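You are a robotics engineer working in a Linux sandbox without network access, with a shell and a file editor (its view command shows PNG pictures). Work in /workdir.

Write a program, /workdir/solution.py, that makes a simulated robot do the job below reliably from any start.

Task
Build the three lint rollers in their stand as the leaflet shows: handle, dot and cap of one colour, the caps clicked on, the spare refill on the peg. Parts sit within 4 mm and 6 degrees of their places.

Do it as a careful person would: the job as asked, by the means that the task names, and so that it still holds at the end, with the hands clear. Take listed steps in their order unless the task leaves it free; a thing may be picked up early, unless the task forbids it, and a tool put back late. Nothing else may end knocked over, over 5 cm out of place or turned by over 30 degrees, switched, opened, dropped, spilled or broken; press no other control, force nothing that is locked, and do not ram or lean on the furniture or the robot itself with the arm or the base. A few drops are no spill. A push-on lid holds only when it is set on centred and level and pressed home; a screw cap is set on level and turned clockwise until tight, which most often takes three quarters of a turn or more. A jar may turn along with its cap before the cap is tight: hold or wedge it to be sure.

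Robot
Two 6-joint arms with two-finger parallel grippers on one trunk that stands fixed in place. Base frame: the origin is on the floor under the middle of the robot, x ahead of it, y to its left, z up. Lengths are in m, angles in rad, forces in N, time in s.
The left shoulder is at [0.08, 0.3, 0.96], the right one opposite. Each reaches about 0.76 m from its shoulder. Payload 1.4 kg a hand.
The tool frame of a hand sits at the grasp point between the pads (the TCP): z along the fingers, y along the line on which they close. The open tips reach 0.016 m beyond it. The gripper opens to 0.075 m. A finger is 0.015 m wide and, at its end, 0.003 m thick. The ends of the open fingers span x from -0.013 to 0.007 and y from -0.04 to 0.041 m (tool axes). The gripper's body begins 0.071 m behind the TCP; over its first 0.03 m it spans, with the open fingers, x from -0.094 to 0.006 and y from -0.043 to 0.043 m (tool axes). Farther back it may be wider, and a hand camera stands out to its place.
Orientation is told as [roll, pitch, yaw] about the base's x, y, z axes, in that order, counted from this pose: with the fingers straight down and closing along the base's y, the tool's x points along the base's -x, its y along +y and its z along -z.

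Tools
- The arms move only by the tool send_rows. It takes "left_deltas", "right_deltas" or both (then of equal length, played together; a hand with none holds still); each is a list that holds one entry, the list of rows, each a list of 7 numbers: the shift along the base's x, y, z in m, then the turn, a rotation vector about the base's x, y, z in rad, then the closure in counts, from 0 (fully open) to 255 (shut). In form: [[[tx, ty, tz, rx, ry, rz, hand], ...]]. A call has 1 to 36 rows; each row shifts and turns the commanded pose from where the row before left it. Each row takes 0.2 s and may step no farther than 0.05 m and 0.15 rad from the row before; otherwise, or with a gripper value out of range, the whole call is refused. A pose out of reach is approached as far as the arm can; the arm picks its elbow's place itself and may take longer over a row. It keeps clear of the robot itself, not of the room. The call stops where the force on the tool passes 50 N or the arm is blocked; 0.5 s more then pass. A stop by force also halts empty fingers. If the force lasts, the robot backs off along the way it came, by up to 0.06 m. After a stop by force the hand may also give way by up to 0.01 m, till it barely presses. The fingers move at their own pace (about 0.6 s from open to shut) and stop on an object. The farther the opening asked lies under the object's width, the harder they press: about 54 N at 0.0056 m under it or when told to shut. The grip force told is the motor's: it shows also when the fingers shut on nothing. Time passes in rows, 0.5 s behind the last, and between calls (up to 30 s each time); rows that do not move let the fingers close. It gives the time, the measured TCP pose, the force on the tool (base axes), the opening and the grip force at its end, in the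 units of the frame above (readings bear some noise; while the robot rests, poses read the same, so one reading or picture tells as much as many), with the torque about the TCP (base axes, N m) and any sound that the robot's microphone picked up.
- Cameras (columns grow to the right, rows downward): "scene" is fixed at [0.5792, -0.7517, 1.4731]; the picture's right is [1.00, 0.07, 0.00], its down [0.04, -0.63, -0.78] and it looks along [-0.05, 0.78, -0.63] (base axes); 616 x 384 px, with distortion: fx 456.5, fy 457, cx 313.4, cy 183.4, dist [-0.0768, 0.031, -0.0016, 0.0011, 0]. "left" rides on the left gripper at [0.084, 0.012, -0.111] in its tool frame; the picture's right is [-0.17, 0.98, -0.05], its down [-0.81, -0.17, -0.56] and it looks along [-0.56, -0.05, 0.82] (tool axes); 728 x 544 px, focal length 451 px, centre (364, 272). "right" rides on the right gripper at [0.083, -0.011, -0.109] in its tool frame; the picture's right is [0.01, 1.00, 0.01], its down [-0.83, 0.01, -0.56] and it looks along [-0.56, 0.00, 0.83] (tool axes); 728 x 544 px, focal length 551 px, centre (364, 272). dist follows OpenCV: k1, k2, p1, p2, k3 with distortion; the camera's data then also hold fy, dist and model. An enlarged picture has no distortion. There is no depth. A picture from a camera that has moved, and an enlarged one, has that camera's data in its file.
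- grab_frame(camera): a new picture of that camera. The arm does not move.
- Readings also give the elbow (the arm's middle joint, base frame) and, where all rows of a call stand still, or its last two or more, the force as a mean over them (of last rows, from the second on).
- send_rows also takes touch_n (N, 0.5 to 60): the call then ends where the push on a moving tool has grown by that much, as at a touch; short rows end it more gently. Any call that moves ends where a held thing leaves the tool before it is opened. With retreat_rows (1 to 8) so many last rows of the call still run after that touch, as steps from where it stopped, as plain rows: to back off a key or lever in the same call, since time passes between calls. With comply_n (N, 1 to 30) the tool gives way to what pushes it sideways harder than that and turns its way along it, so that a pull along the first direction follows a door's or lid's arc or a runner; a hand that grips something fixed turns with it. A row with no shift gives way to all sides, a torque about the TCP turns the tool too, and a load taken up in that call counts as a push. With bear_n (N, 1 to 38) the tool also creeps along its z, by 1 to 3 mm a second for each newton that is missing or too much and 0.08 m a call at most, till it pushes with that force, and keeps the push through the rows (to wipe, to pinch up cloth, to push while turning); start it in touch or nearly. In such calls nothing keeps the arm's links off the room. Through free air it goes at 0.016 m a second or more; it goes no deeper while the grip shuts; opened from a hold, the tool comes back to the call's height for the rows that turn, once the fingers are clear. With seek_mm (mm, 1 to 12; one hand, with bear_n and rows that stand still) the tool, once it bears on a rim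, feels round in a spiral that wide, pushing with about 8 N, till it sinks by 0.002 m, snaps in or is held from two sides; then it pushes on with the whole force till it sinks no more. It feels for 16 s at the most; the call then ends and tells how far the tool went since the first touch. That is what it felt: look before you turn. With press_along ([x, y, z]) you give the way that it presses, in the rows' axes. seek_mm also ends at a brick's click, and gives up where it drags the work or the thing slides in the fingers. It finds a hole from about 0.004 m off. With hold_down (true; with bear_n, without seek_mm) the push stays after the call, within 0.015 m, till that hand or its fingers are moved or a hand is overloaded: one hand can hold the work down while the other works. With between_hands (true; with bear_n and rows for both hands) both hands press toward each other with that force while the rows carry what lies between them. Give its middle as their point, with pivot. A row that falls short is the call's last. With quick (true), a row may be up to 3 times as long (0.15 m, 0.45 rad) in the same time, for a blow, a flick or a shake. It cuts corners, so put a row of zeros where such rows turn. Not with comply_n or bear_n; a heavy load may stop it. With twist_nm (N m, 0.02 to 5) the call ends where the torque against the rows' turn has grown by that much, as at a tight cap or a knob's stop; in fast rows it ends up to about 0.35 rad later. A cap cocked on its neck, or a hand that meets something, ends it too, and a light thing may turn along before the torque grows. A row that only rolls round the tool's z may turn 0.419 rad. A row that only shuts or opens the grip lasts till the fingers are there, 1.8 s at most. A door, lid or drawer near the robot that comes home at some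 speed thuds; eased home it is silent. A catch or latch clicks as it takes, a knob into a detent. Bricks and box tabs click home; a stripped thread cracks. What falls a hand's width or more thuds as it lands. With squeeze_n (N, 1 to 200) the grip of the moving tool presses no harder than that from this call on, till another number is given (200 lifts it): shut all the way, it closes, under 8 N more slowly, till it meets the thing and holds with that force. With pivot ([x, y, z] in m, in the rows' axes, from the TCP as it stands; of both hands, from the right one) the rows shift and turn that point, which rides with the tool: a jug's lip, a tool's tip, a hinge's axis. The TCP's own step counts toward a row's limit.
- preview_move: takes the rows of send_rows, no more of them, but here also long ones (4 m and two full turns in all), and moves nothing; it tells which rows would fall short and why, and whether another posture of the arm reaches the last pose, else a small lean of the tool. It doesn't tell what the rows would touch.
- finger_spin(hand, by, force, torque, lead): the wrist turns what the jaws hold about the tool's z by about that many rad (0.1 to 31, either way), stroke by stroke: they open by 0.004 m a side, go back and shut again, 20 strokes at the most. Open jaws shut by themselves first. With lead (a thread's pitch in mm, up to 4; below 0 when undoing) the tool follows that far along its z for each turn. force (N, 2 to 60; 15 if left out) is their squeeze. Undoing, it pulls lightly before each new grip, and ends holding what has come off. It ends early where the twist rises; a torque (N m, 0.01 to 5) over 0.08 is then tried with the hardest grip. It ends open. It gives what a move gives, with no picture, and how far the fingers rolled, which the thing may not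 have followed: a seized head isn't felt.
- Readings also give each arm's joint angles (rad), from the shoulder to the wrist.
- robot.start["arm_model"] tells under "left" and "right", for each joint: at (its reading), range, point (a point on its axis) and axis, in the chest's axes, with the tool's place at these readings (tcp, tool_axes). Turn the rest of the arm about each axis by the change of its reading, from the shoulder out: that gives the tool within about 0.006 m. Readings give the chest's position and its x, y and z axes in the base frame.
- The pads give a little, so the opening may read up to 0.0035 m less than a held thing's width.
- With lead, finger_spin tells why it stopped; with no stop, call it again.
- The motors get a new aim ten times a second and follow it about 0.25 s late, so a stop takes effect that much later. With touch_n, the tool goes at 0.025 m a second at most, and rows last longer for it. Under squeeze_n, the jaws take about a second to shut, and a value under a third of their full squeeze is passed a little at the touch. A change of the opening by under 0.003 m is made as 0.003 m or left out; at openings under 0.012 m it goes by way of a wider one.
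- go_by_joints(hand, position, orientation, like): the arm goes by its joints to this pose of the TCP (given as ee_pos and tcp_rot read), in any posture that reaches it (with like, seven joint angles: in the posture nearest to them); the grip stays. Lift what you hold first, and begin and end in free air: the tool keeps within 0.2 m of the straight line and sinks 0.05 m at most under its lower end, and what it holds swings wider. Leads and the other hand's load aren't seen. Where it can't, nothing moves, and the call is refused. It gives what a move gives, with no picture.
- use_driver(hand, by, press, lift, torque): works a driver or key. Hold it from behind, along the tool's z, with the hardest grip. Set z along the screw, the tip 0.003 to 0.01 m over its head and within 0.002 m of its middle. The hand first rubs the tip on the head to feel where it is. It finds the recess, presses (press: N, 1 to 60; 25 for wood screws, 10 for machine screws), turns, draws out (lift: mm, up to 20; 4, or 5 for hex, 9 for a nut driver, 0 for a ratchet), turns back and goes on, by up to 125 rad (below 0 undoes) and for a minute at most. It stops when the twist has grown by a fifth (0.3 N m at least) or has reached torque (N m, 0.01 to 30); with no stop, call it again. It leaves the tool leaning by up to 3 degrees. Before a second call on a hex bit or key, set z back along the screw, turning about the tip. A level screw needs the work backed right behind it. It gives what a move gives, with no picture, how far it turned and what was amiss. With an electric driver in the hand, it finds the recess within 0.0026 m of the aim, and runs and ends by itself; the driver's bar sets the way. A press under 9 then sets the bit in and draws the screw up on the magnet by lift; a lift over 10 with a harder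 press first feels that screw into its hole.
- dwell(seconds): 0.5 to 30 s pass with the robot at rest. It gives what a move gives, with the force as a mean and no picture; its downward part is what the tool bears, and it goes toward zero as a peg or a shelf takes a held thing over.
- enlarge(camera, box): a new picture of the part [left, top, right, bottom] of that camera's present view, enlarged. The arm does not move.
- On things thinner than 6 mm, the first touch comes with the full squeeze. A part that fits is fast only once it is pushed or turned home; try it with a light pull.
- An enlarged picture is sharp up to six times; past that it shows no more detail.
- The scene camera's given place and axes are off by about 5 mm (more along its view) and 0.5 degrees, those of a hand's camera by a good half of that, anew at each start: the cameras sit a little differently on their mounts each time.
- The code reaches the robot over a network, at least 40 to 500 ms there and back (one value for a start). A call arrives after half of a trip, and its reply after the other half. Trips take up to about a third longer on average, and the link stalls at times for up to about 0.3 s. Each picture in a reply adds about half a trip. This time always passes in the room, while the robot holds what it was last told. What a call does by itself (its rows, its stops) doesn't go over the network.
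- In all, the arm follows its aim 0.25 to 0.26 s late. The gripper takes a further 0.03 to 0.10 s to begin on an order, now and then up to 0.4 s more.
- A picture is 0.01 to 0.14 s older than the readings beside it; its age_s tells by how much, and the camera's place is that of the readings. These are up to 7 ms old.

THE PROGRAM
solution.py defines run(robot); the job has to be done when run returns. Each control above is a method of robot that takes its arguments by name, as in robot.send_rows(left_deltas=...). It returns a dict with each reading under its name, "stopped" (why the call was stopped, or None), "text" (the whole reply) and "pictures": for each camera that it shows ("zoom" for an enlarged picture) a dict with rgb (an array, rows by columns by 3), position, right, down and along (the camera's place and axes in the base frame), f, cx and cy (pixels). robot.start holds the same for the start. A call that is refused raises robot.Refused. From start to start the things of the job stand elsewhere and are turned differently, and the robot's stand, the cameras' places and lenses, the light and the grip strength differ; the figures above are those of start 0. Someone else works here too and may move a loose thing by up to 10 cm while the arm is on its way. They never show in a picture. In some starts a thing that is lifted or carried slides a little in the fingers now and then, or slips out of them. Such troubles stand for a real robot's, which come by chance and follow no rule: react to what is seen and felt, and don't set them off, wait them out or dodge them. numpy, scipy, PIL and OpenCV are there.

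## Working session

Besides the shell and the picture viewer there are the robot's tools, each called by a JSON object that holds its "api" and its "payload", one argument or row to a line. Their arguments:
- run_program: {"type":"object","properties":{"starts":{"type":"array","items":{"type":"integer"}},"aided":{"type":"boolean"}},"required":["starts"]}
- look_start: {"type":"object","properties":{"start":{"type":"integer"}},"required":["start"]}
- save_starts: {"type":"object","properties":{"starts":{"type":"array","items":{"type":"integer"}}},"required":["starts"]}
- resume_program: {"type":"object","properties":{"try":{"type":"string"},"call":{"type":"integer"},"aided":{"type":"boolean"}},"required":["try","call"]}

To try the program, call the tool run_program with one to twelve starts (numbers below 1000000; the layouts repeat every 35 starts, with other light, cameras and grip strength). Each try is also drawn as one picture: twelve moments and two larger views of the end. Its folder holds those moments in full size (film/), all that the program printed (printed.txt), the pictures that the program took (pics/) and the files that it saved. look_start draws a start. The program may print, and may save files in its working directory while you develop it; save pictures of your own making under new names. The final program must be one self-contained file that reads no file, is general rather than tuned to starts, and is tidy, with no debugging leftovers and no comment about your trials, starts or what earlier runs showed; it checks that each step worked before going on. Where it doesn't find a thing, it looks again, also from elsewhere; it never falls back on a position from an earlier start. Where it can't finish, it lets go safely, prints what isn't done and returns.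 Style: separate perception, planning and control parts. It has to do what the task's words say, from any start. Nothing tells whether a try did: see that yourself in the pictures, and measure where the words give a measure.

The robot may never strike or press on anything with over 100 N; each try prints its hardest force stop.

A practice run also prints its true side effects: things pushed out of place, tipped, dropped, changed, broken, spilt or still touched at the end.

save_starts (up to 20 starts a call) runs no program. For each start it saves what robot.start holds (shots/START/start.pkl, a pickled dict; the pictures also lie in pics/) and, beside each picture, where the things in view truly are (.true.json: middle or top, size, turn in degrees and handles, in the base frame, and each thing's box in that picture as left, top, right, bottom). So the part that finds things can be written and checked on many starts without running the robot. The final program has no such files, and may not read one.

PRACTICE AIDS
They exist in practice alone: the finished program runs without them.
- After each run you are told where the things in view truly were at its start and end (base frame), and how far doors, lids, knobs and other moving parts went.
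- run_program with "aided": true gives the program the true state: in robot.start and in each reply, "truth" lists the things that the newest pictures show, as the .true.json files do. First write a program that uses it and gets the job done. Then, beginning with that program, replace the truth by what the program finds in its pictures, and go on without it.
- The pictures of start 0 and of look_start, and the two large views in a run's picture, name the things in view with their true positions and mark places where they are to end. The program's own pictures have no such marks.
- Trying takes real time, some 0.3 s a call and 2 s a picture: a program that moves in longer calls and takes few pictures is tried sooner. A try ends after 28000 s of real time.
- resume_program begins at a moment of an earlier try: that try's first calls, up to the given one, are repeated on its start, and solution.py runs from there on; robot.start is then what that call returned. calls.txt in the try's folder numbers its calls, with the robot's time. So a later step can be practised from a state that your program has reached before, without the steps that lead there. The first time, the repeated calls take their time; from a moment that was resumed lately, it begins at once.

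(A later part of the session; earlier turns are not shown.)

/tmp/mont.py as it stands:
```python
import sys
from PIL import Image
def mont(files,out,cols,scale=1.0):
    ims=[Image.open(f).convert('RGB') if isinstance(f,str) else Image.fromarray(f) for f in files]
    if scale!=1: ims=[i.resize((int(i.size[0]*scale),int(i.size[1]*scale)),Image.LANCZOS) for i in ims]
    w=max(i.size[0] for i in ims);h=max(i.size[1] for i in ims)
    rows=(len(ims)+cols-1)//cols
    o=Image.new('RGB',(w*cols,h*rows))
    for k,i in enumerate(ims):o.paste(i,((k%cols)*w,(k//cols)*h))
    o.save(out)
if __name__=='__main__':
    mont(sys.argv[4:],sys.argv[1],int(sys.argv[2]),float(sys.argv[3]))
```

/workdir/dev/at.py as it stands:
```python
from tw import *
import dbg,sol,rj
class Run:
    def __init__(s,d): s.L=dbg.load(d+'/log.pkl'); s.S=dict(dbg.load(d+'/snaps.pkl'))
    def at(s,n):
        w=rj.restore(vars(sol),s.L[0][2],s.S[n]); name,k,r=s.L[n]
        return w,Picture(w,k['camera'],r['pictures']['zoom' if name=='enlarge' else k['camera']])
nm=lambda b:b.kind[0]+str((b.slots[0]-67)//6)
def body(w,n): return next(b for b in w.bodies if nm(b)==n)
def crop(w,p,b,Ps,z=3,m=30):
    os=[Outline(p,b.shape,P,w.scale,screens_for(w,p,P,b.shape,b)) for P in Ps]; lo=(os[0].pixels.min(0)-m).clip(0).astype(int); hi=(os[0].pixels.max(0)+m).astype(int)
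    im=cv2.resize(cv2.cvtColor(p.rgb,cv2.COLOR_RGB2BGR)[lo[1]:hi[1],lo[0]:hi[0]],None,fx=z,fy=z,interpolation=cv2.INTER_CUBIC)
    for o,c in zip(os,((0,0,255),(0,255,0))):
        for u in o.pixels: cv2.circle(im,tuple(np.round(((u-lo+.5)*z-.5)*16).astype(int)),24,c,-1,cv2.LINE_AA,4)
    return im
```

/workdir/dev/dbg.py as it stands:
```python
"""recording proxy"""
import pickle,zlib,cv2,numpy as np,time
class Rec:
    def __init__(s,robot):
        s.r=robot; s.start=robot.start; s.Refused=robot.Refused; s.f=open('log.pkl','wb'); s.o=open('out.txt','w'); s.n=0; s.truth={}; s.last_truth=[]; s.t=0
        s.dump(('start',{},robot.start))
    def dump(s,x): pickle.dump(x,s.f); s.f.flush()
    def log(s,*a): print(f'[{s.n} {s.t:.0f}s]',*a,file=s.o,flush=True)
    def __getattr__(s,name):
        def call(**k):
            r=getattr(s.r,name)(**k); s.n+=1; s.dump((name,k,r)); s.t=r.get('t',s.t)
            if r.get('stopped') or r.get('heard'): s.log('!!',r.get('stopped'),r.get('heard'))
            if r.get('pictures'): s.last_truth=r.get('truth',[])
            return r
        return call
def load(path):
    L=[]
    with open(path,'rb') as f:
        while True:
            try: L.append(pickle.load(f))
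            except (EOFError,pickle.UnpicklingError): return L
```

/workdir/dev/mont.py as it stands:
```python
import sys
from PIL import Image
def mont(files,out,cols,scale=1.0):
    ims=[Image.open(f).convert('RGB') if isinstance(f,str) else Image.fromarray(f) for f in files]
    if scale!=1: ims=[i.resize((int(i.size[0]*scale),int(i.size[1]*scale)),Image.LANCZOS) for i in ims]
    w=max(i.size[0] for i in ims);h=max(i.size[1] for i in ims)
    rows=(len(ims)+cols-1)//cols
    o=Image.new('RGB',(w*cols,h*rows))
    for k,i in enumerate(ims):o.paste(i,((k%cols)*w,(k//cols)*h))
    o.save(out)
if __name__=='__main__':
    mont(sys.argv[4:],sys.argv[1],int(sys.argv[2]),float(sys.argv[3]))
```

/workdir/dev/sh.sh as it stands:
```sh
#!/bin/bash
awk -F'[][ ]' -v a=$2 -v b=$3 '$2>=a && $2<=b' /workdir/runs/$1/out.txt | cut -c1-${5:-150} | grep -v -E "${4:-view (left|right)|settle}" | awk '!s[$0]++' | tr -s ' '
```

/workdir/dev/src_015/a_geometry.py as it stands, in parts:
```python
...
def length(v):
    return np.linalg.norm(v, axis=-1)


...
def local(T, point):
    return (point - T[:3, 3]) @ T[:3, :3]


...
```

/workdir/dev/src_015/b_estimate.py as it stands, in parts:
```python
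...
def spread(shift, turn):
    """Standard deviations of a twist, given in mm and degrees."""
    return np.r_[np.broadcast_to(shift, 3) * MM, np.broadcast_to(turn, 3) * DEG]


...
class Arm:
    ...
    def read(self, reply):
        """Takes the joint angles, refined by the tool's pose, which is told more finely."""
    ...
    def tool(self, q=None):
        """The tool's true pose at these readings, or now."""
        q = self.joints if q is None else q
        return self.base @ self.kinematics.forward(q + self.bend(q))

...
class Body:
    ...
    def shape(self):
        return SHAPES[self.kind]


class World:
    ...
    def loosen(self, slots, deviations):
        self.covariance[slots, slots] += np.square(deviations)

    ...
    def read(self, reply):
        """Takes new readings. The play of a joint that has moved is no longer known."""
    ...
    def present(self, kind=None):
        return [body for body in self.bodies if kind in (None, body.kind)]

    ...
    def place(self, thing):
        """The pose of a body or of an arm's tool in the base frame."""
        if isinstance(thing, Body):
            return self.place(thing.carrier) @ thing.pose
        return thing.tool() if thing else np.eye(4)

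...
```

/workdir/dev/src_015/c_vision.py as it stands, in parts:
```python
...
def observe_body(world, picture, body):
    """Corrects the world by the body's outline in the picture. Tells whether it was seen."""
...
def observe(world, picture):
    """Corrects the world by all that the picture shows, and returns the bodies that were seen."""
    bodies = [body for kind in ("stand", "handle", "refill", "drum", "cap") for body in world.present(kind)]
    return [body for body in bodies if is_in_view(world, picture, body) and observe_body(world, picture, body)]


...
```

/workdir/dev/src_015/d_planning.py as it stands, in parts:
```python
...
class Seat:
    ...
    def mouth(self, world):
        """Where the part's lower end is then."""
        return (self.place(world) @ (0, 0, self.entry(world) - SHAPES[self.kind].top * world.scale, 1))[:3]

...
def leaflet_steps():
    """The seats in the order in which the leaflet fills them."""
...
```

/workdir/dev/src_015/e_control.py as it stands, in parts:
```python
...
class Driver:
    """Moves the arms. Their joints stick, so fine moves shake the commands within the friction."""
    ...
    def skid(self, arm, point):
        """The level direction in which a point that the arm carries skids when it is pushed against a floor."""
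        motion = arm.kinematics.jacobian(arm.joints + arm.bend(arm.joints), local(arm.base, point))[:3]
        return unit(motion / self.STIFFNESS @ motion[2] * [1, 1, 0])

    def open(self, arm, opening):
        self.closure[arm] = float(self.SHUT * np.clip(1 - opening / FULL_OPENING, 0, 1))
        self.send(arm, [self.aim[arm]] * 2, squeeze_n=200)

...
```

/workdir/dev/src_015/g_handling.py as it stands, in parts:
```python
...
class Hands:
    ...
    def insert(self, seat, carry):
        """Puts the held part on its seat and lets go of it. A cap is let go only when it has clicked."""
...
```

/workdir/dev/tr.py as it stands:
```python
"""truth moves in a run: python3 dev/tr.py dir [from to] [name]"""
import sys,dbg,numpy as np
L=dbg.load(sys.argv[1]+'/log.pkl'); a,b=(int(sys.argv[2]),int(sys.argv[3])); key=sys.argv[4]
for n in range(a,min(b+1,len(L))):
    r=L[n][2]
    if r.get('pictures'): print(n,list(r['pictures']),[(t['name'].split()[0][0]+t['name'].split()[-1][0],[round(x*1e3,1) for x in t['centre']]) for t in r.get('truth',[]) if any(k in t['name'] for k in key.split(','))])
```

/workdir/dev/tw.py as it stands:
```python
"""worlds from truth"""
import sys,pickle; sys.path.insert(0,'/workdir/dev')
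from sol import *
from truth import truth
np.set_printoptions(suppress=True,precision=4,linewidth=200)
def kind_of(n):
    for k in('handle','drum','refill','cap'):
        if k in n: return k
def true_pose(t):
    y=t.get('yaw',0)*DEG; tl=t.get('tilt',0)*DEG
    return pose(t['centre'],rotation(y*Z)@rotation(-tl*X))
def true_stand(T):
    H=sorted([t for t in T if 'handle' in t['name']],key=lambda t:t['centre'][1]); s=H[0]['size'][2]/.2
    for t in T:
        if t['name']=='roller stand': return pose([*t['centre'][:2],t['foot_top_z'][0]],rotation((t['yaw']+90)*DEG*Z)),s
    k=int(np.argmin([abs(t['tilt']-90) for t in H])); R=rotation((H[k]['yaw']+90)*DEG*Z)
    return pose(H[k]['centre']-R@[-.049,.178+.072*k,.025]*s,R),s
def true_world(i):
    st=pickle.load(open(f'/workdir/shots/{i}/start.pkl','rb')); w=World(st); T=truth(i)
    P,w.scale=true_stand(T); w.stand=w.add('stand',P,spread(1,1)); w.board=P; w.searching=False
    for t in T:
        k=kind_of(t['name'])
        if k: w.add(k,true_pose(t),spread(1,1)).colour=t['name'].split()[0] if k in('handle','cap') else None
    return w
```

View /tmp/m.png

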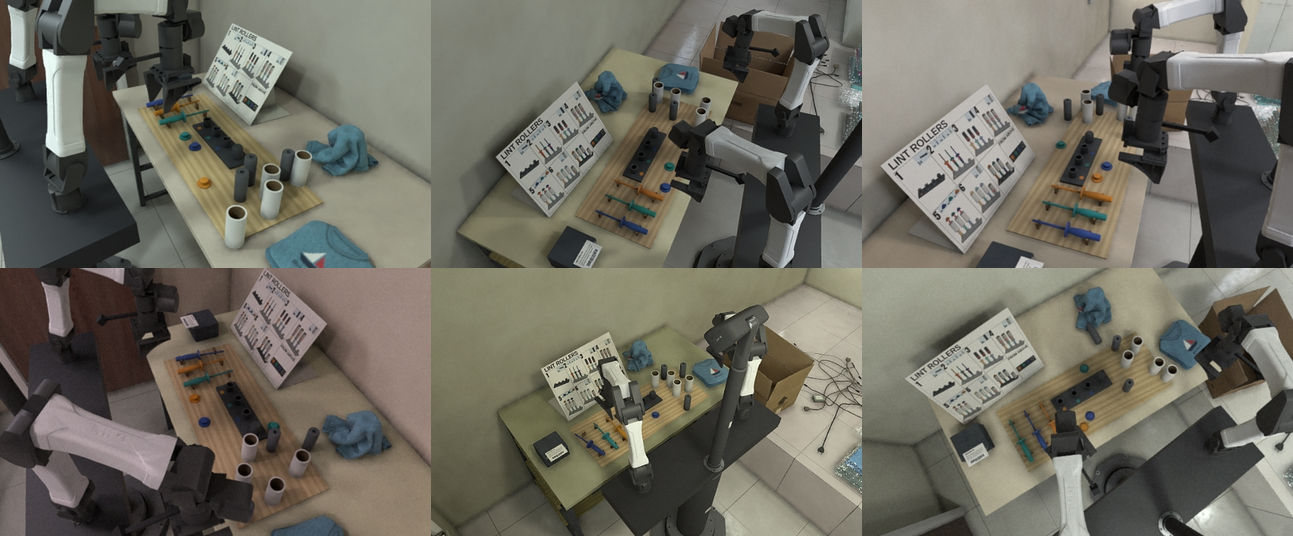

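```bash
cd /workdir; dev/sh.sh 015_start10 374 420 "view |travel"; echo; dev/sh.sh 015_start15 329 356 "view |travel"; python3 dev/tr.py runs/015_start10 374 416 "orange end" | cut -c1-100 | tr '\n' ' '; python3 dev/tr.py runs/015_start15 329 356 "orange end" | cut -c1-100| tr '\n' ' '
```

```text
[374 1119s] pic right c13 MOVED c13:5.3mm,0.8d
[377 1131s] settle [ 3.1 -0. 4.8]
[378 1136s] slide [-0.8 -0.9 2.1] F [-5.7, -0.3, 0.0]
[379 1136s] pic right c13
[382 1147s] settle [3.1 1.5 3.5]
[383 1148s] close 0.0388 45.5
[385 1154s] slide [ 0. 2.8 -2.2] F [0.6, -0.7, -0.5]
[385 1154s] PRINT the left cap: the fingers missed the cap
[385 1154s] is_there c13
[387 1160s] pic right s0 h8 h9 r2 r3 r4 c13 MOVED c13:6.0mm,4.1d
[387 1160s] plan c13 right cost 6.7 take 3.8 put 2.9 pitch 30 h 11 rel 0.0 GOAL
[391 1169s] pic scene s0 r3
[391 1169s] pic right c13 MOVED c13:4.9mm,0.9d
[391 1169s] grasp 
[392 1173s] slide [1.4 0.5 8.7] F [-13.1, -1.1, 0.6]
[393 1173s] pic right c13
[396 1185s] settle [ 2.4 -0.5 3.4]
[397 1190s] slide [ 1.7 -2.5 1.1] F [-12.4, -0.7, 1.7]
[398 1190s] pic right c13
[401 1201s] settle [-0.2 0.5 1.6]
[402 1203s] close 0.0392 52.1
[404 1208s] slide [3.8 1.1 6.7] F [6.0, 0.4, -0.5]
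[404 1208s] PRINT the left cap: the fingers missed the cap
[404 1208s] is_there c13
[406 1215s] pic right h8 h9 r2 r3 r4 c13 MOVED c13:6.8mm,0.7d
[406 1215s] plan c13 right cost 12.2 take 9.3 put 2.9 pitch 30 h 11 rel 0.0 GOAL
[410 1224s] pic scene s0 r3
[410 1224s] pic right c13 MOVED c13:4.6mm,0.6d
[410 1224s] grasp 
[411 1228s] slide [-0.3 -0.9 -1.2] F [-11.5, 0.4, 0.1]
[412 1228s] pic right c13
[413 1232s] settle [ 0.2 -0.1 4.4]
[414 1237s] slide [-0. -2.6 -1.8] F [1.2, 0.8, -1.2]
[415 1237s] pic right c13
[418 1248s] settle [1.5 0.3 3.1]
[419 1250s] close 0.0228 53.0
[420 1254s] slide [-0.3 0.6 -0.7] F [-12.7, -1.4, 1.6]

[329 1079s] slide [-2.5 -1.6 -6.7] F [-2.0, -0.5, -0.6]
[330 1079s] pic right c13
[331 1084s] settle [-0.3 -1.4 2. ]
[332 1090s] slide [1. 0.3 4.6] F [-12.8, -2.9, 0.5]
[333 1090s] pic right c13
[336 1102s] settle [-0.5 -1.1 -2.3]
[337 1104s] close 0.0 32.0
[339 1110s] slide [-1.8 0.2 -2.7] F [-0.8, 0.1, 0.6]
[339 1110s] PRINT the left cap: the fingers missed the cap
[339 1110s] is_there c13
[341 1116s] pic right s0 c13 MOVED c13:3.7mm,8.5d
[341 1116s] plan c13 right cost 1.9 take 0.1 put 1.8 pitch 42 h 13 rel 0.0 GOAL
[345 1123s] pic scene s0 h9 r1 r2 r3 c13 MOVED c13:8.8mm,0.9d
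[345 1123s] pic right c13 MOVED c13:5.8mm,0.7d
[345 1123s] PRINT the left cap: the cap has shifted
[345 1123s] plan c13 right cost 4.3 take 2.4 put 1.8 pitch 42 h 13 rel 0.0 GOAL
[349 1130s] pic scene s0 h9 r1 r2 r3 c13 MOVED c13:5.2mm,0.6d
[349 1130s] pic right c13 MOVED c13:8.5mm,0.3d
[349 1130s] grasp 
[350 1136s] slide [2.7 0.3 7.1] F [-5.4, -1.0, 0.8]
[351 1136s] pic right c13
[353 1144s] settle [0.8 0.3 2.6]
[354 1150s] slide [-1.5 -1.5 -0.8] F [-11.9, -2.9, 1.6]
[355 1150s] pic right c13
374 ['right'] [('oc', [721.0, -191.0, 760.0])] 379 ['right'] [('oc', [721.0, -191.0, 760.0])] 387 ['right'] [('oc', [732.0, -187.0, 758.0])] 390 ['zoom'] [('oc', [732.0, -187.0, 758.0])] 391 ['right'] [('oc', [732.0, -187.0, 758.0])] 393 ['right'] [('oc', [732.0, -187.0, 758.0])] 398 ['right'] [('oc', [732.0, -187.0, 758.0])] 406 ['right'] [('oc', [736.0, -186.0, 758.0])] 409 ['zoom'] [('oc', [736.0, -186.0, 758.0])] 410 ['right'] [('oc', [736.0, -186.0, 758.0])] 412 ['right'] [('oc', [736.0, -186.0, 758.0])] 415 ['right'] [('oc', [736.0, -186.0, 758.0])] 330 ['right'] [('oc', [714.0, -147.0, 745.0])] 333 ['right'] [('oc', [714.0, -147.0, 745.0])] 341 ['right'] [('oc', [732.0, -143.0, 742.0])] 344 ['zoom'] [('oc', [732.0, -143.0, 742.0])] 345 ['right'] [('oc', [732.0, -143.0, 742.0])] 348 ['zoom'] [('oc', [732.0, -143.0, 742.0])] 349 ['right'] [('oc', [732.0, -143.0, 742.0])] 351 ['right'] [('oc', [732.0, -143.0, 742.0])] 355 ['right'] [('oc', [732.0, -143.0, 742.0])] 
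```

```bash
cd /workdir; o=runs/015_start10/ov; p=runs/015_start15/ov; python3 dev/mont.py /tmp/m.png 3 0.6 $o/0374.jpg $o/0379.jpg $o/0398.jpg $o/0415.jpg $p/0333.jpg $p/0341.jpg; grep -E "plan c13|found" runs/015_start1[05]/out.txt | cut -c1-420; dev/sh.sh 015_start10 368 373;  dev/sh.sh 015_start15 322 328
```

```text
runs/015_start10/out.txt:[62 182s] found s0[ 0.611 -0.103  0.755] r1[ 0.599 -0.41   0.802] r2[ 0.53  -0.268  0.801] r3[ 0.743 -0.321  0.799] r4[ 0.478 -0.423  0.801] d5[ 0.645 -0.278  0.802] d6[ 0.525 -0.344  0.801] d7[ 0.733 -0.461  0.797] h8[0.581 0.151 0.778] h9[0.586 0.223 0.778] h10[0.576 0.079 0.779] c11[0.488 0.034 0.76 ] c12[ 0.487 -0.101  0.76 ] c13[ 0.734 -0.185  0.76 ] missing [] scale 0.992
runs/015_start10/out.txt:[368 1106s]   plan c13 right cost 15.2 take 11.8 put 3.5 pitch 24 h 10 rel 0.0 GOAL
runs/015_start10/out.txt:[387 1160s]   plan c13 right cost 6.7 take 3.8 put 2.9 pitch 30 h 11 rel 0.0 GOAL
runs/015_start10/out.txt:[406 1215s]   plan c13 right cost 12.2 take 9.3 put 2.9 pitch 30 h 11 rel 0.0 GOAL
runs/015_start10/out.txt:[421 1254s]   plan c13 right cost 2.4 take None put 2.4 pitch 29 h 14 rel 0.0 GOAL
runs/015_start15/out.txt:[62 206s] found s0[ 0.557 -0.01   0.742] r1[ 0.523 -0.281  0.792] r2[ 0.468 -0.236  0.791] r3[ 0.573 -0.238  0.792] r4[ 0.474 -0.343  0.791] d5[ 0.725 -0.261  0.786] d6[ 0.661 -0.33   0.792] d7[ 0.598 -0.348  0.792] h8[0.488 0.167 0.768] h9[0.481 0.24  0.768] h10[0.473 0.314 0.768] c11[0.443 0.06  0.75 ] c12[ 0.443 -0.027  0.75 ] c13[ 0.709 -0.15   0.748] missing [] scale 1.023
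runs/015_start15/out.txt:[324 1064s]   plan c13 right cost 2.3 take 0.2 put 2.1 pitch 36 h 12 rel 0.0 GOAL
runs/015_start15/out.txt:[341 1116s]   plan c13 right cost 1.9 take 0.1 put 1.8 pitch 42 h 13 rel 0.0 GOAL
runs/015_start15/out.txt:[345 1123s]   plan c13 right cost 4.3 take 2.4 put 1.8 pitch 42 h 13 rel 0.0 GOAL
runs/015_start15/out.txt:[360 1165s]   plan c13 right cost 2.1 take None put 2.1 pitch 42 h 14 rel 0.0 GOAL
[368 1106s] pic left r1 r2 r4
[368 1106s] offset [ 0.6 -0.2]
[368 1106s] DONE the right refill
[368 1106s] FILL the left cap
[368 1106s] plan c13 right cost 15.2 take 11.8 put 3.5 pitch 24 h 10 rel 0.0 GOAL
[370 1115s] travel right 2 [-1.6 0.5 2.6]
[372 1115s] pic scene s0 r3
[372 1115s] pic right 
[372 1115s] grasp 
[373 1119s] slide [ 2. -0.7 4.9] F [-10.2, -0.4, 0.9]
[322 1058s] offset [1.7 4.6]
[323 1064s] slide [1.1 0.2 3.3] F [-3.6, -0.7, -2.2]
[324 1064s] pic left r1 r2 r3
[324 1064s] offset [1.1 0.3]
[324 1064s] DONE the right refill
[324 1064s] FILL the left cap
[324 1064s] plan c13 right cost 2.3 take 0.2 put 2.1 pitch 36 h 12 rel 0.0 GOAL
[326 1074s] travel right 1 [2.6 1.6 5.9]
[328 1074s] pic scene s0 h9 r1 r2 r3 r4 c13
[328 1074s] pic right c13 MOVED c13:5.8mm,1.4d
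[328 1074s] grasp 
```

View /tmp/m.png

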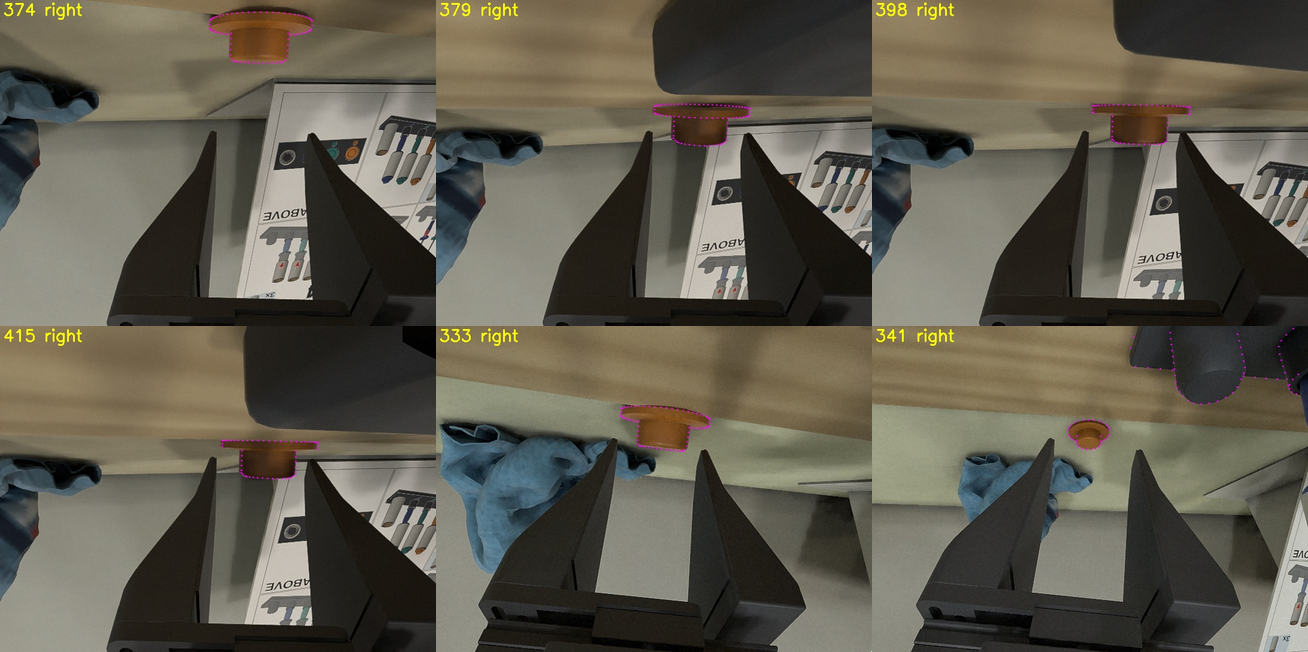

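```bash
cd /workdir/dev; export OMP_NUM_THREADS=1 OPENBLAS_NUM_THREADS=1; cat > /tmp/t.py <<'E'
import sys; sys.path.insert(0,'/workdir/dev')
from at import *
for d,ns in (('015_start10',((379,383),(398,402),(415,419))),('015_start15',((333,337),(355,358)))):
  R=Run('/workdir/runs/'+d)
  for n,m in ns:
    w,p=R.at(n); b=body(w,'c13'); a=w.arms['right']; rel=lambda:(local(a.tool(),w.place(b)[:3,3])*1e3).round(1)
    print(d,n,'before',rel(),end=' '); observe(w,p); print('after',rel(),'axis',w.place(b)[:3,2],'mount',a.errors[:3]*1e3,[(t.get('tilt'),t['centre']) for t in R.L[n][2]['truth'] if 'orange end' in t['name']],w.place(b)[:3,3])
    w2,p2=R.at(n); b2=body(w2,'c13'); w2.loosen(b2.slots,spread(8,3)); observe_body(w2,p2,b2); print('   free',(local(w2.arms['right'].tool(),w2.place(b2)[:3,3])*1e3).round(1))
    for k in range(n+1,m+3):
        r=R.L[k][2]
        if 'right_ee_pos' in r: w.read(r); print('   ',k,r['t'],rel(),r['right_gripper_width'],r['right_grasp_force'],r['right_ft_force'],a.joints)
  del R
E
python3 /tmp/t.py
```

```text
015_start10 379 before [ 8.1  0.5 17.9] after [ 7.   1.3 20.3] axis [ 0.2248 -0.0154  0.9743] mount [ 3.8639 -4.5606 -0.8662] [(13, [0.721, -0.191, 0.76])] [ 0.7326 -0.1882  0.7632]
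   free [ 5.7  1.6 22.5]
    380 1139.8 [12.9  1.9 15.6] 0.0388 45.7 [1.2, 0.5, -1.3] [ 0.1107  1.3133  0.7768  0.183   1.3597 -0.1398]
    381 1143.5 [11.6  1.5 15.8] 0.0388 45.1 [-7.4, -1.1, 0.7] [ 0.1117  1.3068  0.7945  0.1707  1.3635 -0.137 ]
    382 1147.1 [10.5 -0.7 13.8] 0.0388 45.6 [7.1, -0.4, 2.1] [ 0.1146  1.3102  0.7993  0.1571  1.36   -0.1386]
    383 1148.2 [10.4 -0.7 13.7] 0.0388 45.5 [6.4, 0.5, 0.9] [ 0.1146  1.3105  0.7993  0.1569  1.36   -0.1386]
    384 1149.4 [10.9 -0.9 13.9] 0.0468 0.1 [7.4, 0.2, 0.2] [ 0.1149  1.306   0.8095  0.1466  1.3604 -0.1377]
    385 1153.7 [42.1 -3.3 34.3] 0.0468 0.1 [0.6, -0.7, -0.5] [ 0.1122  1.2424  0.7883  0.2282  1.3522 -0.1407]
015_start10 398 before [ 8.3  2.9 16.5] after [ 9.   2.2 17. ] axis [ 0.1453 -0.0149  0.9893] mount [ 3.9535 -4.5666 -0.6799] [(9, [0.732, -0.187, 0.758])] [ 0.739  -0.1897  0.7648]
   free [ 9.   2.2 17.1]
    399 1194.1 [ 8.7  1.4 16.5] 0.04 0.7 [8.2, 1.4, -1.0] [ 0.113   1.375   0.6323  0.2992  1.3785 -0.1634]
    400 1197.7 [ 7.5 -0.5 16.6] 0.04 0.4 [-6.8, -0.2, 0.1] [ 0.1166  1.3657  0.6535  0.2872  1.3807 -0.1668]
    401 1201.4 [ 6.6 -0.6 16.1] 0.04 0.8 [4.3, 0.4, -0.9] [ 0.1156  1.3638  0.663   0.2775  1.3775 -0.1612]
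    402 1202.6 [ 6.2 -0.6 16.1] 0.0392 52.1 [0.0, 0.2, -0.8] [ 0.1154  1.3637  0.664   0.2773  1.377  -0.1614]
    403 1203.9 [ 5.9 -0.9 16.5] 0.0472 0.2 [-5.0, -0.5, 0.8] [ 0.1159  1.3642  0.6606  0.2836  1.3775 -0.1605]
    404 1208.1 [51.2 -1.4 44.8] 0.0472 0.1 [6.0, 0.4, -0.5] [ 0.1116  1.3054  0.578   0.4079  1.37   -0.1633]
015_start10 415 before [ 5.1  2.6 16. ] after [ 4.5  3.  17.5] axis [ 0.1297 -0.0172  0.9914] mount [ 3.9704 -4.559  -0.6107] [(8, [0.736, -0.186, 0.758])] [ 0.7439 -0.188   0.7645]
   free [ 2.8  3.5 20.3]
    416 1241.2 [ 8.4 -0.8 16.9] 0.04 0.1 [-8.4, -1.2, 0.6] [ 0.118   1.3961  0.5982  0.297   1.3788 -0.1619]
    417 1244.8 [ 9.2  0.8 16.2] 0.04 0.1 [1.4, 0.4, -0.1] [ 0.1161  1.4021  0.5882  0.2969  1.3796 -0.1597]
    418 1248.5 [ 8.7  0.  15.8] 0.04 0.1 [-8.4, -1.7, 1.2] [ 0.1175  1.4055  0.582   0.3018  1.3796 -0.1632]
    419 1249.7 [ 8.7 -0.1 15.3] 0.0228 53.0 [3.1, 0.1, 0.8] [ 0.1181  1.4045  0.5875  0.2943  1.3808 -0.1627]
    420 1254.0 [43.9 -0.8 41.5] 0.0228 53.0 [-12.7, -1.4, 1.6] [ 0.1144  1.3496  0.5219  0.418   1.3747 -0.1672]
015_start15 333 before [10.6 -0.3 19.7] after [ 9.8  0.9 20.8] axis [0.1563 0.0156 0.9876] mount [-1.5877  0.1638  2.6731] [(10, [0.714, -0.147, 0.745])] [ 0.7159 -0.1505  0.7506]
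   free [ 8.8  1.  22.6]
    334 1094.2 [-3.3  0.3 12.3] 0.0408 0.0 [0.1, 0.7, -0.8] [ 0.2228  1.3018  0.7861  0.2046  1.527  -0.022 ]
    335 1098.2 [ 5.6  1.1 16.1] 0.0408 0.0 [-3.8, -0.4, 1.5] [ 0.2207  1.3022  0.7528  0.2308  1.5252 -0.0224]
    336 1102.1 [ 2.9  1.  14.8] 0.0408 0.0 [-5.7, -2.1, 0.4] [ 0.2215  1.2999  0.7693  0.2163  1.5272 -0.0239]
    337 1103.8 [ 3.9 -0.1 14.4] 0.0 32.0 [4.6, 0.7, -1.1] [ 0.2234  1.2997  0.771   0.2096  1.5286 -0.0225]
    338 1105.5 [ 3.2  0.  14.5] 0.04 0.0 [0.2, 1.0, -0.1] [ 0.2235  1.3003  0.7693  0.2141  1.5297 -0.0225]
    339 1110.0 [32.6 -0.4 47. ] 0.04 0.1 [-0.8, 0.1, 0.6] [ 0.2221  1.2302  0.7284  0.334   1.5274 -0.0269]
015_start15 355 before [ 4.3  0.9 18.4] after [ 4.  -0.6 18.7] axis [-0.0163 -0.0009  0.9999] mount [-1.6367  0.1647  2.6644] [(0, [0.732, -0.143, 0.742])] [ 0.7364 -0.1472  0.7487]
   free [ 4.  -0.5 17.9]
    356 1154.9 [ 2.1  0.2 14.4] 0.04 0.1 [-3.6, -0.7, -0.1] [ 0.2015  1.3913  0.6314  0.2015  1.4299 -0.1358]
    357 1159.1 [ 5.   0.4 16.4] 0.04 0.0 [-6.2, -1.0, -0.3] [ 0.2014  1.3849  0.6312  0.2064  1.4277 -0.1451]
    358 1160.6 [ 6.4  1.1 17.1] 0.0232 53.2 [-6.0, -1.3, 1.2] [ 0.2007  1.3851  0.6254  0.2111  1.4285 -0.1443]
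    359 1165.2 [34.   1.8 45.4] 0.0232 53.2 [-7.5, -1.1, -0.3] [ 0.2009  1.3187  0.5938  0.3218  1.4329 -0.1446]
```

```bash
cd /workdir/dev; export OMP_NUM_THREADS=1 OPENBLAS_NUM_THREADS=1; cat > /tmp/t.py <<'E'
import sys; sys.path.insert(0,'/workdir/dev')
from at import *
R=Run('/workdir/runs/015_start10')
for k in list(range(368,386))+list(range(388,404)):
    n,a,r=R.L[k]
    if 'right_ee_pos' in r: print(k,r['t'],list(a)[0][:5],len(list(a.values())[0][0]),round(list(a.values())[0][0][-1][6]),r['right_gripper_width'],r['right_grasp_force'],r['right_ee_pos'],r['right_tcp_rot'])
ims=[cv2.cvtColor(np.array(R.L[n][2]['pictures']['right']['rgb'])[130:290,290:570],cv2.COLOR_RGB2BGR) for n in (379,398,415,421)]
cv2.imwrite('/tmp/m.png',cv2.resize(np.vstack([np.hstack(ims[:2]),np.hstack(ims[2:])]),None,fx=2.2,fy=2.2,interpolation=cv2.INTER_CUBIC))
E
python3 /tmp/t.py
```

```text
369 1107.8 right 2 120 0.04 0.0 [0.6041, -0.1413, 1.0524] [-0.108, -0.878, 0.579]
370 1115.1 right 33 120 0.04 0.1 [0.7197, -0.1967, 0.8107] [0.049, -0.871, 0.323]
373 1119.3 right 14 120 0.04 0.1 [0.7232, -0.1971, 0.8037] [0.045, -0.876, 0.325]
375 1123.3 right 15 120 0.04 0.2 [0.7212, -0.1996, 0.7987] [0.052, -0.883, 0.321]
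376 1127.0 right 15 120 0.04 0.1 [0.7183, -0.2011, 0.7955] [0.058, -0.878, 0.319]
377 1130.6 right 15 120 0.04 0.1 [0.7219, -0.2, 0.8045] [0.054, -0.89, 0.318]
378 1135.7 right 22 120 0.04 0.0 [0.7169, -0.1981, 0.769] [0.051, -0.878, 0.323]
380 1139.8 right 15 120 0.0388 45.7 [0.7238, -0.1969, 0.7707] [0.044, -0.886, 0.328]
381 1143.5 right 15 120 0.0388 45.1 [0.7228, -0.1968, 0.7698] [0.043, -0.887, 0.325]
382 1147.1 right 15 120 0.0388 45.6 [0.723, -0.1943, 0.7678] [0.043, -0.892, 0.332]
383 1148.2 right 2 255 0.0388 45.5 [0.723, -0.1943, 0.7677] [0.043, -0.892, 0.332]
384 1149.4 right 2 96 0.0468 0.1 [0.7231, -0.1941, 0.7682] [0.042, -0.897, 0.332]
385 1153.7 right 18 96 0.0468 0.1 [0.7243, -0.1946, 0.8055] [0.045, -0.902, 0.335]
388 1162.0 right 2 120 0.0398 0.0 [0.5445, -0.2113, 0.9386] [-0.003, -0.326, 0.286]
389 1169.1 right 32 120 0.0398 0.2 [0.7224, -0.1934, 0.8099] [0.009, -0.834, 0.361]
392 1173.3 right 14 120 0.0398 0.1 [0.7279, -0.1985, 0.8132] [0.007, -0.855, 0.361]
394 1177.4 right 15 120 0.0398 0.1 [0.725, -0.2036, 0.7989] [0.014, -0.845, 0.354]
395 1181.1 right 15 120 0.0398 0.0 [0.7289, -0.2004, 0.8063] [0.01, -0.862, 0.356]
396 1185.0 right 15 120 0.0398 0.1 [0.7285, -0.2001, 0.8054] [0.012, -0.855, 0.356]
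397 1190.1 right 22 120 0.0398 0.0 [0.727, -0.2, 0.7702] [0.012, -0.852, 0.356]
399 1194.1 right 15 120 0.04 0.7 [0.7269, -0.1991, 0.7698] [0.009, -0.852, 0.358]
400 1197.7 right 15 120 0.04 0.4 [0.7256, -0.1973, 0.7692] [0.003, -0.851, 0.367]
401 1201.4 right 15 120 0.04 0.8 [0.7254, -0.1972, 0.7682] [0.012, -0.854, 0.358]
402 1202.6 right 2 255 0.0392 52.1 [0.7252, -0.1973, 0.7679] [0.012, -0.854, 0.358]
403 1203.9 right 2 95 0.0472 0.2 [0.7247, -0.1971, 0.768] [0.014, -0.85, 0.356]
```

View /tmp/m.png

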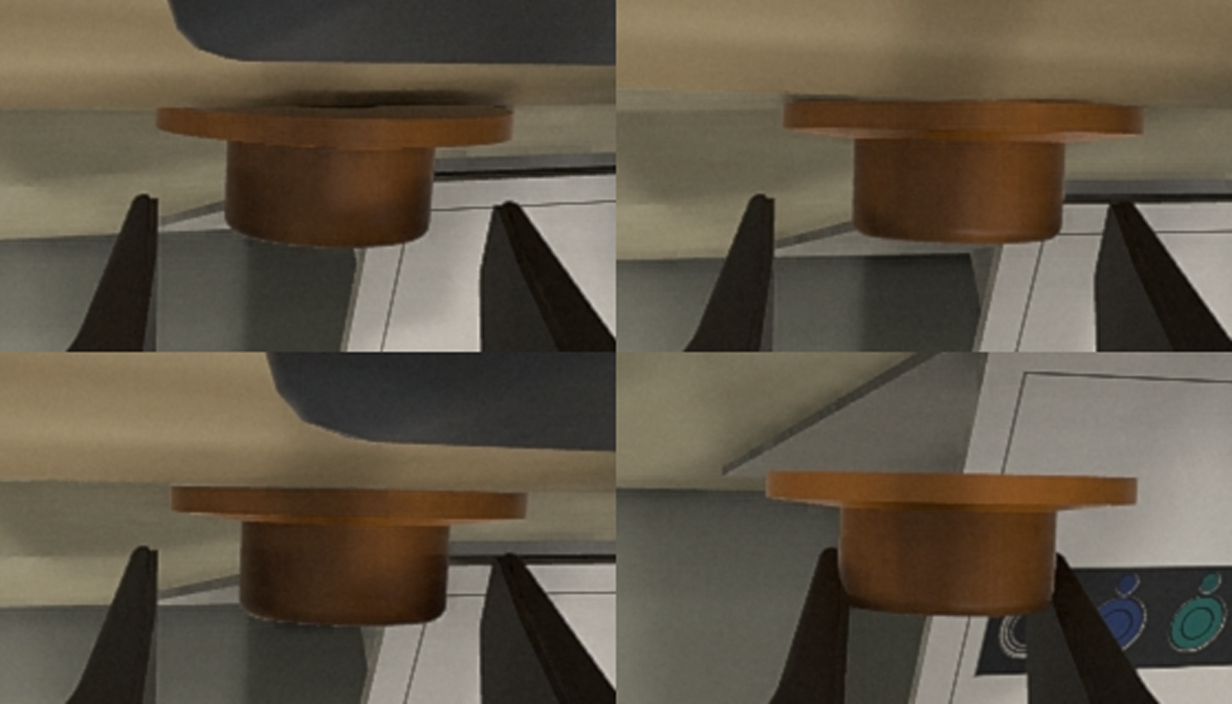

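```bash
cd /workdir/dev; export OMP_NUM_THREADS=1 OPENBLAS_NUM_THREADS=1; cat > en.py <<'E'
"""entry statistics"""
import sys,re; sys.path.insert(0,'/workdir/dev')
from at import *
out=[]
for d in sys.argv[2:]:
    R=Run(d); lines=open(d+'/out.txt').read().split('\n'); slide=None; name=None
    for l in lines:
        m=re.match(r'\[(\d+) \d+s\]\s+(\S+) ?(.*)',l)
        if not m: continue
        n=int(m[1])
        if m[2]=='FILL': name=m[3]
        if m[2]=='slide': slide=n
        if m[2]=='enter':
            k=max(j for j in R.S if 0<j<slide); w,p=R.at(k); observe(w,p)
            b=next(b for b in w.bodies if isinstance(b.carrier,Arm)); a=b.carrier; seat=next(s for s in leaflet_steps() if s.name==name)
            if seat.handle: seat.handle.part=min(w.present('handle'),key=lambda h:length((w.place(h)-seat.handle.place(w))[:3,3]))
            V=[]
            def off():
                P=w.place(b); end=P[:3,3]-P[:3,2]*np.sign(P[2,2])*b.shape.top*w.scale; S=seat.place(w); e=end-seat.mouth(w); h=e@S[:3,2]; e=e-h*S[:3,2]
                sk=Driver.skid(Driver,a,seat.mouth(w)); return np.array([e@sk,e@np.cross(Z,sk),h])*1e3
            V.append(off())
            for j in range(k+1,slide+1):
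                if 'left_ee_pos' in R.L[j][2]: w.read(R.L[j][2]); V.append(off())
            ok,al,ac=m[3].split(); out.append(dict(run=d.split('/')[-1],n=slide,kind=seat.kind,name=name,side=a.side,ok=ok=='ok',aim=(float(al),float(ac)),V=np.array(V),pitch=np.degrees(np.arcsin(-a.tool()[2,2])),reach=length((a.tool()[:3,3]-a.kinematics.points[1])[:2])))
    del R
pickle.dump(out,open(sys.argv[1],'wb'))
E
python3 en.py /tmp/e1.pkl ../runs/014_* ../runs/015_start{1,4,5} & python3 en.py /tmp/e2.pkl ../runs/015_start{7,8,9,10,12,15,16,17}; wait; cat > /tmp/t.py <<'E'
import pickle,numpy as np
np.set_printoptions(suppress=True,precision=1,linewidth=200)
E=pickle.load(open('/tmp/e1.pkl','rb'))+pickle.load(open('/tmp/e2.pkl','rb'))
for k in('handle','drum','refill','spare','cap'):
    S=[e for e in E if ('spare' if 'spare' in e['name'] else e['kind'])==k]; print(k,len(S),sum(e['ok'] for e in S))
    for aim in sorted({e['aim'] for e in S}): T=[e for e in S if e['aim']==aim]; print('   ',aim,f"{sum(e['ok'] for e in T)}/{len(T)}",end='')
    print(); H=np.array([e['V'][-2]-[*e['aim'],7] for e in S]); print('  hover err',H.mean(0),H.std(0))
    print('  ok hover',' '.join(f"({e['V'][-2][0]:.0f},{e['V'][-2][1]:.0f})" for e in S if e['ok']) if k in('handle','cap') else '')
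    for e in S:
        if not e['ok']: print('  ',e['run'][2:3]+e['run'][9:],e['n'],e['side'][0],f"p{e['pitch']:.0f} r{e['reach']:.2f}",e['V'][-2],e['V'][-1])
E
python3 /tmp/t.py | tr -s ' '
```

```text
handle 79 44
 (-6.0, 0.0) 2/2 (-4.0, -1.5) 4/8 (-4.0, 1.5) 9/17 (-3.0, -3.0) 0/2 (-3.0, 3.0) 0/2 (-2.5, 0.0) 29/48
 hover err [-0.1 -0.1 0.1] [0.8 0.5 1.6]
 ok hover (-3,-0) (-4,0) (-2,-0) (-3,-1) (-4,-0) (-4,1) (-3,1) (-3,0) (-3,1) (-3,0) (-5,1) (-2,-0) (-5,-1) (-7,1) (-5,1) (-6,-1) (-5,1) (-3,-1) (-3,-0) (-2,-0) (-2,-0) (-2,-1) (-5,-0) (-4,-1) (-3,-0) (-2,-0) (-3,1) (-3,1) (-3,1) (-3,0) (-5,-1) (-4,1) (-2,0) (-3,-0) (-4,1) (-3,-0) (-2,-1) (-2,1) (-1,-0) (-2,-1) (-3,2) (-1,0) (-3,-1) (-2,1)
 413 145 l p-5 r0.59 [-1.8 -0.2 7.6] [ 4.8 -0.3 -0.9]
 43 157 r p17 r0.67 [-2.9 -0.1 7.8] [ 1.5 0.5 -3.6]
 51 97 l p-13 r0.61 [-1.9 0. 8.3] [ 4.1 0.9 -1.6]
 51 103 l p-13 r0.61 [-4. 1.2 9.2] [ 1.7 2.3 -3. ]
 51 140 l p-18 r0.65 [-3.1 0.1 5.7] [ 4.3 -1.1 -1.2]
 51 147 l p-18 r0.65 [-3.1 0.7 5.9] [ 1.4 1.5 -3.4]
 51 152 l p-18 r0.65 [-3.3 -2.1 7. ] [ 2.9 2.6 -1.4]
 51 163 l p-18 r0.65 [-2.7 -0.3 5.7] [ 3.4 0.3 -1.9]
 51 169 l p-18 r0.65 [-4. 2.9 5.5] [ 1.2 2.4 -3.7]
 51 176 l p-18 r0.65 [-4.9 -3. 5.8] [ 2.1 0.2 -3.4]
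 54 116 l p-14 r0.58 [-2.7 0.5 11. ] [ 6.5 -0.1 -0.4]
 54 157 l p-18 r0.62 [-2.3 -0.2 8.5] [ 5.9 -0.5 -0.8]
 54 163 l p-17 r0.62 [-4.8 1.5 6.8] [ 2.7 2.1 -1.1]
 54 168 l p-16 r0.62 [-3.3 -1.5 8.2] [ 3. -0.1 -1.1]
 54 181 l p-16 r0.62 [-4.5 -0.3 4.6] [ 1.5 2.3 -2.7]
 54 188 l p-17 r0.62 [-2.5 2.7 8. ] [ 5.3 2.2 -0.5]
 54 193 l p-16 r0.62 [-3.6 -3.4 7.6] [ 2. -1. -2.2]
 54 238 l p-17 r0.65 [-2.3 1.4 8.5] [ 5.3 2. -0.1]
 55 84 l p-7 r0.55 [-2.7 -1. 6. ] [ 4.5 0.2 -0.3]
 55 91 l p-7 r0.55 [-2.2 0.5 8.1] [ 1.6 1.4 -2.6]
 58 87 l p11 r0.43 [-1.7 -0.4 9.2] [ 3.9 1.5 -2.3]
 58 92 l p11 r0.43 [-3.3 0.8 7.1] [ 1.5 1.5 -4.3]
 58 125 l p11 r0.47 [-2.3 -1. 6.1] [ 2.9 1.3 -2.6]
 58 130 l p11 r0.47 [-4.2 2.1 6.6] [ 1.7 1.3 -4.1]
 58 135 l p11 r0.47 [-5.2 -1.9 6.8] [ 1.5 0.5 -4. ]
 59 91 l p-5 r0.53 [-1.6 -0.5 8.5] [ 6. -0.3 -0.9]
 59 127 l p-5 r0.55 [-2.8 -0.7 4.8] [ 2. -0.5 -3.8]
 510 129 l p-22 r0.64 [-2.2 0.3 8.8] [ 1.3 0.2 -3.1]
 510 134 l p-22 r0.65 [-4.4 1. 4.7] [ 2.8 1.5 -1.6]
 510 174 l p-29 r0.68 [-0.9 -0.3 10.1] [ 2.9 -0.1 -1.5]
 512 88 l p-11 r0.58 [-1.5 0.1 8.6] [ 6.5 0. -0.2]
 512 95 l p-11 r0.57 [-5.6 1.1 6.4] [ 2.7 1.2 -1.6]
 512 102 l p-12 r0.57 [-3.6 -1.6 7.7] [ 3.3 -1.9 -1.2]
 512 173 l p-17 r0.66 [-3.6 0.6 5.9] [ 4.2 -0.2 -0.7]
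 516 158 l p-29 r0.67 [-2.4 0.9 5.9] [ 3.5 0.9 -1.5]
drum 45 45
 (-2.5, 0.0) 45/45
 hover err [-0. 0.2 -0.3] [0.8 0.6 1.8]
 ok hover 
refill 59 44
 (-4.0, -1.5) 4/5 (-4.0, 1.5) 4/9 (-2.5, 0.0) 36/45
 hover err [-0.2 0. 0.5] [0.8 0.8 1.8]
 ok hover 
 40 306 r p21 r0.62 [-0.3 -0.1 9.2] [10.5 0.7 0.6]
 42 301 r p45 r0.50 [-2.6 -0.2 8.5] [12.4 2.3 -1.1]
 42 306 r p41 r0.50 [-5. 1.3 5.2] [11.4 2.3 -0.8]
 57 272 l p16 r0.56 [-1.8 -1. 8.9] [ 6.6 -1.1 -0.2]
 57 332 r p34 r0.54 [-3.5 0.6 7.1] [ 5.8 -0.2 -1.3]
 57 337 r p32 r0.54 [-3. 1.5 8.3] [6.4 1.3 0.9]
 57 344 r p34 r0.55 [-4.8 -2.5 10.6] [11.4 -2.4 -0.2]
 59 287 r p21 r0.59 [-2.9 0.4 4.4] [ 5.4 0.4 -2.2]
 59 291 r p21 r0.59 [-3.4 1.5 7.3] [ 7. 1.7 -1.1]
 510 300 r p22 r0.63 [-1.9 0.3 4.8] [ 8.3 1.1 -0.5]
 512 298 r p28 r0.60 [-2.1 -1.4 7.6] [ 7.4 -0.4 0.8]
 512 304 r p28 r0.60 [-3. 0.7 7.2] [8. 1.3 0.6]
 512 365 r p33 r0.53 [-2.3 0.7 9.5] [ 8.9 0.6 -0. ]
 515 309 r p34 r0.55 [-3.7 -0.8 8.4] [ 9.3 0.4 -1.8]
 515 315 r p31 r0.55 [-3.3 1.7 6.7] [ 7.4 0.7 -1.5]
spare 15 15
 (-2.5, 0.0) 15/15
 hover err [ 0.1 0.1 -0.2] [0.8 0.5 1.1]
 ok hover 
cap 87 44
 (-6.0, 0.0) 1/2 (-4.0, -1.5) 4/9 (-4.0, 1.5) 7/17 (-3.0, -3.0) 2/4 (-3.0, 3.0) 0/4 (-2.5, 0.0) 30/51
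 hover err [ 0. 0.1 -0.5] [0.8 0.5 2.7]
 ok hover (-3,3) (-4,2) (-4,0) (-2,0) (-2,-0) (-3,1) (-3,0) (-4,0) (-5,2) (-2,-0) (-3,-0) (-3,-0) (-2,0) (-2,-1) (-2,0) (-5,-1) (-3,-0) (-4,-2) (-5,-1) (-2,0) (-2,-0) (-5,2) (-4,1) (-2,-1) (-3,1) (-2,-0) (-4,0) (-3,1) (-2,0) (-2,0) (-2,1) (-2,0) (-7,0) (-4,-1) (-4,-3) (-3,-3) (-2,-0) (-4,1) (-1,0) (-3,-0) (-2,0) (-4,1) (-3,-1) (-1,-0)
 40 372 l p55 r0.52 [-2.2 0.3 7.4] [ 4.1 0.1 -5.9]
 40 411 l p49 r0.55 [-0.4 0. 4.7] [ 6.2 0.9 -5.1]
 42 426 r p40 r0.46 [-1.9 -0.3 8.2] [ 5. 0. -5.1]
 54 526 r p55 r0.52 [-2.7 -0.8 8.4] [ 5.9 0.7 -4.9]
 54 534 r p53 r0.53 [-4.7 2. 3.4] [11.4 2.5 0.2]
 54 542 r p55 r0.52 [-4.3 -1. 6.8] [ 4.8 -0.4 -5.3]
 54 556 r p56 r0.52 [-2.7 -0.1 7.6] [ 4.5 -0.2 -5.3]
 54 563 r p56 r0.52 [-2.3 3.2 6.6] [ 2.6 2.5 -5.1]
 54 571 r p55 r0.53 [-3.6 -2.6 6.6] [ 9.8 -2.6 0.1]
 54 584 r p56 r0.52 [-5.8 0.3 3.8] [ 3.9 -0.8 -5.3]
 55 349 r p52 r0.54 [-1.9 0.4 8.3] [ 5. 0.2 -5. ]
 55 355 r p51 r0.54 [-4.5 1.4 5.1] [ 4.2 0.2 -4.9]
 55 397 r p40 r0.50 [-1.5 -0.3 8.1] [ 4.4 0.2 -4.9]
 55 403 r p39 r0.50 [-4.6 0.8 5.6] [ 4.7 0.3 -4.7]
 57 386 l p46 r0.56 [-4.2 0. -1.9] [ 5.7 -1. -6.1]
 57 394 l p48 r0.56 [-6. 0.5 3.4] [ 7.5 0.9 -3.3]
 57 500 r p45 r0.57 [-2.3 0.5 6.5] [9.3 1.8 0.6]
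 57 539 r p48 r0.55 [-1.5 0.3 6.8] [11.2 -1.4 0.3]
 510 465 r p41 r0.59 [-2.9 -0. 9.1] [ 4.2 0.4 -4.7]
 510 473 r p40 r0.59 [-2.7 2.2 14.5] [ 6.6 1.6 -4.4]
 510 480 r p41 r0.59 [-3.9 -1.4 6.1] [ 5. -1.2 -5. ]
 512 403 r p39 r0.59 [-2.5 -0.2 5.1] [ 4.7 1. -5.1]
 512 409 r p39 r0.59 [-4. 0.4 9.9] [ 5. 1. -5.5]
 512 415 r p39 r0.59 [-3.9 -0.4 4.6] [ 4.1 -1.1 -5.4]
 512 428 r p39 r0.60 [-1.4 -0.2 9.1] [ 6. -1.5 -5.3]
 512 435 r p39 r0.59 [-2.7 3. 10.3] [ 5. 2.9 -4.8]
 512 442 r p38 r0.60 [-2.2 -2.4 6.5] [ 7. -3.5 -0.3]
 512 489 r p46 r0.57 [-2.3 0.9 10. ] [11.8 -0.8 0.4]
 512 496 r p48 r0.56 [-4.3 1.8 6.7] [ 4. 0.3 -5.5]
 512 538 r p52 r0.53 [-2.6 0.3 9.4] [ 4. 0. -5.3]
 512 544 r p54 r0.53 [-4.7 2.1 6.3] [ 4.8 0.8 -5.1]
 512 550 r p54 r0.53 [-4.7 -1. 8.8] [ 4.4 -2.5 -5.6]
 512 564 r p55 r0.53 [-2.3 0.7 5.5] [ 6.3 -0.2 -5.3]
 512 570 r p58 r0.53 [-2.6 1.9 8.3] [ 4.3 2.4 -5.7]
 515 375 r p39 r0.62 [-1.7 -0.1 9.3] [ 6.4 1.5 -1.4]
 515 381 r p35 r0.61 [-4.2 2.2 10.5] [ 4.8 -0.5 -4.2]
 515 388 r p40 r0.61 [-4.2 -1.5 7.6] [ 4.1 -1.1 -5.8]
 515 401 r p38 r0.61 [-1.9 0. 4.3] [ 3.9 1.4 -4.7]
 515 409 r p39 r0.61 [-3.8 3.8 1.6] [ 3.4 2.7 -0.7]
 515 487 r p49 r0.55 [-2.1 0.3 8.9] [ 6.9 0.1 -6. ]
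 517 374 r p43 r0.58 [-1.8 0.1 7.9] [ 3.7 0.3 -5.9]
 517 415 r p49 r0.54 [-1.7 -0.4 6. ] [ 4.9 0.3 -4.8]
 517 422 r p49 r0.54 [-3.6 2.1 10.5] [ 3.9 1. -5. ]
```

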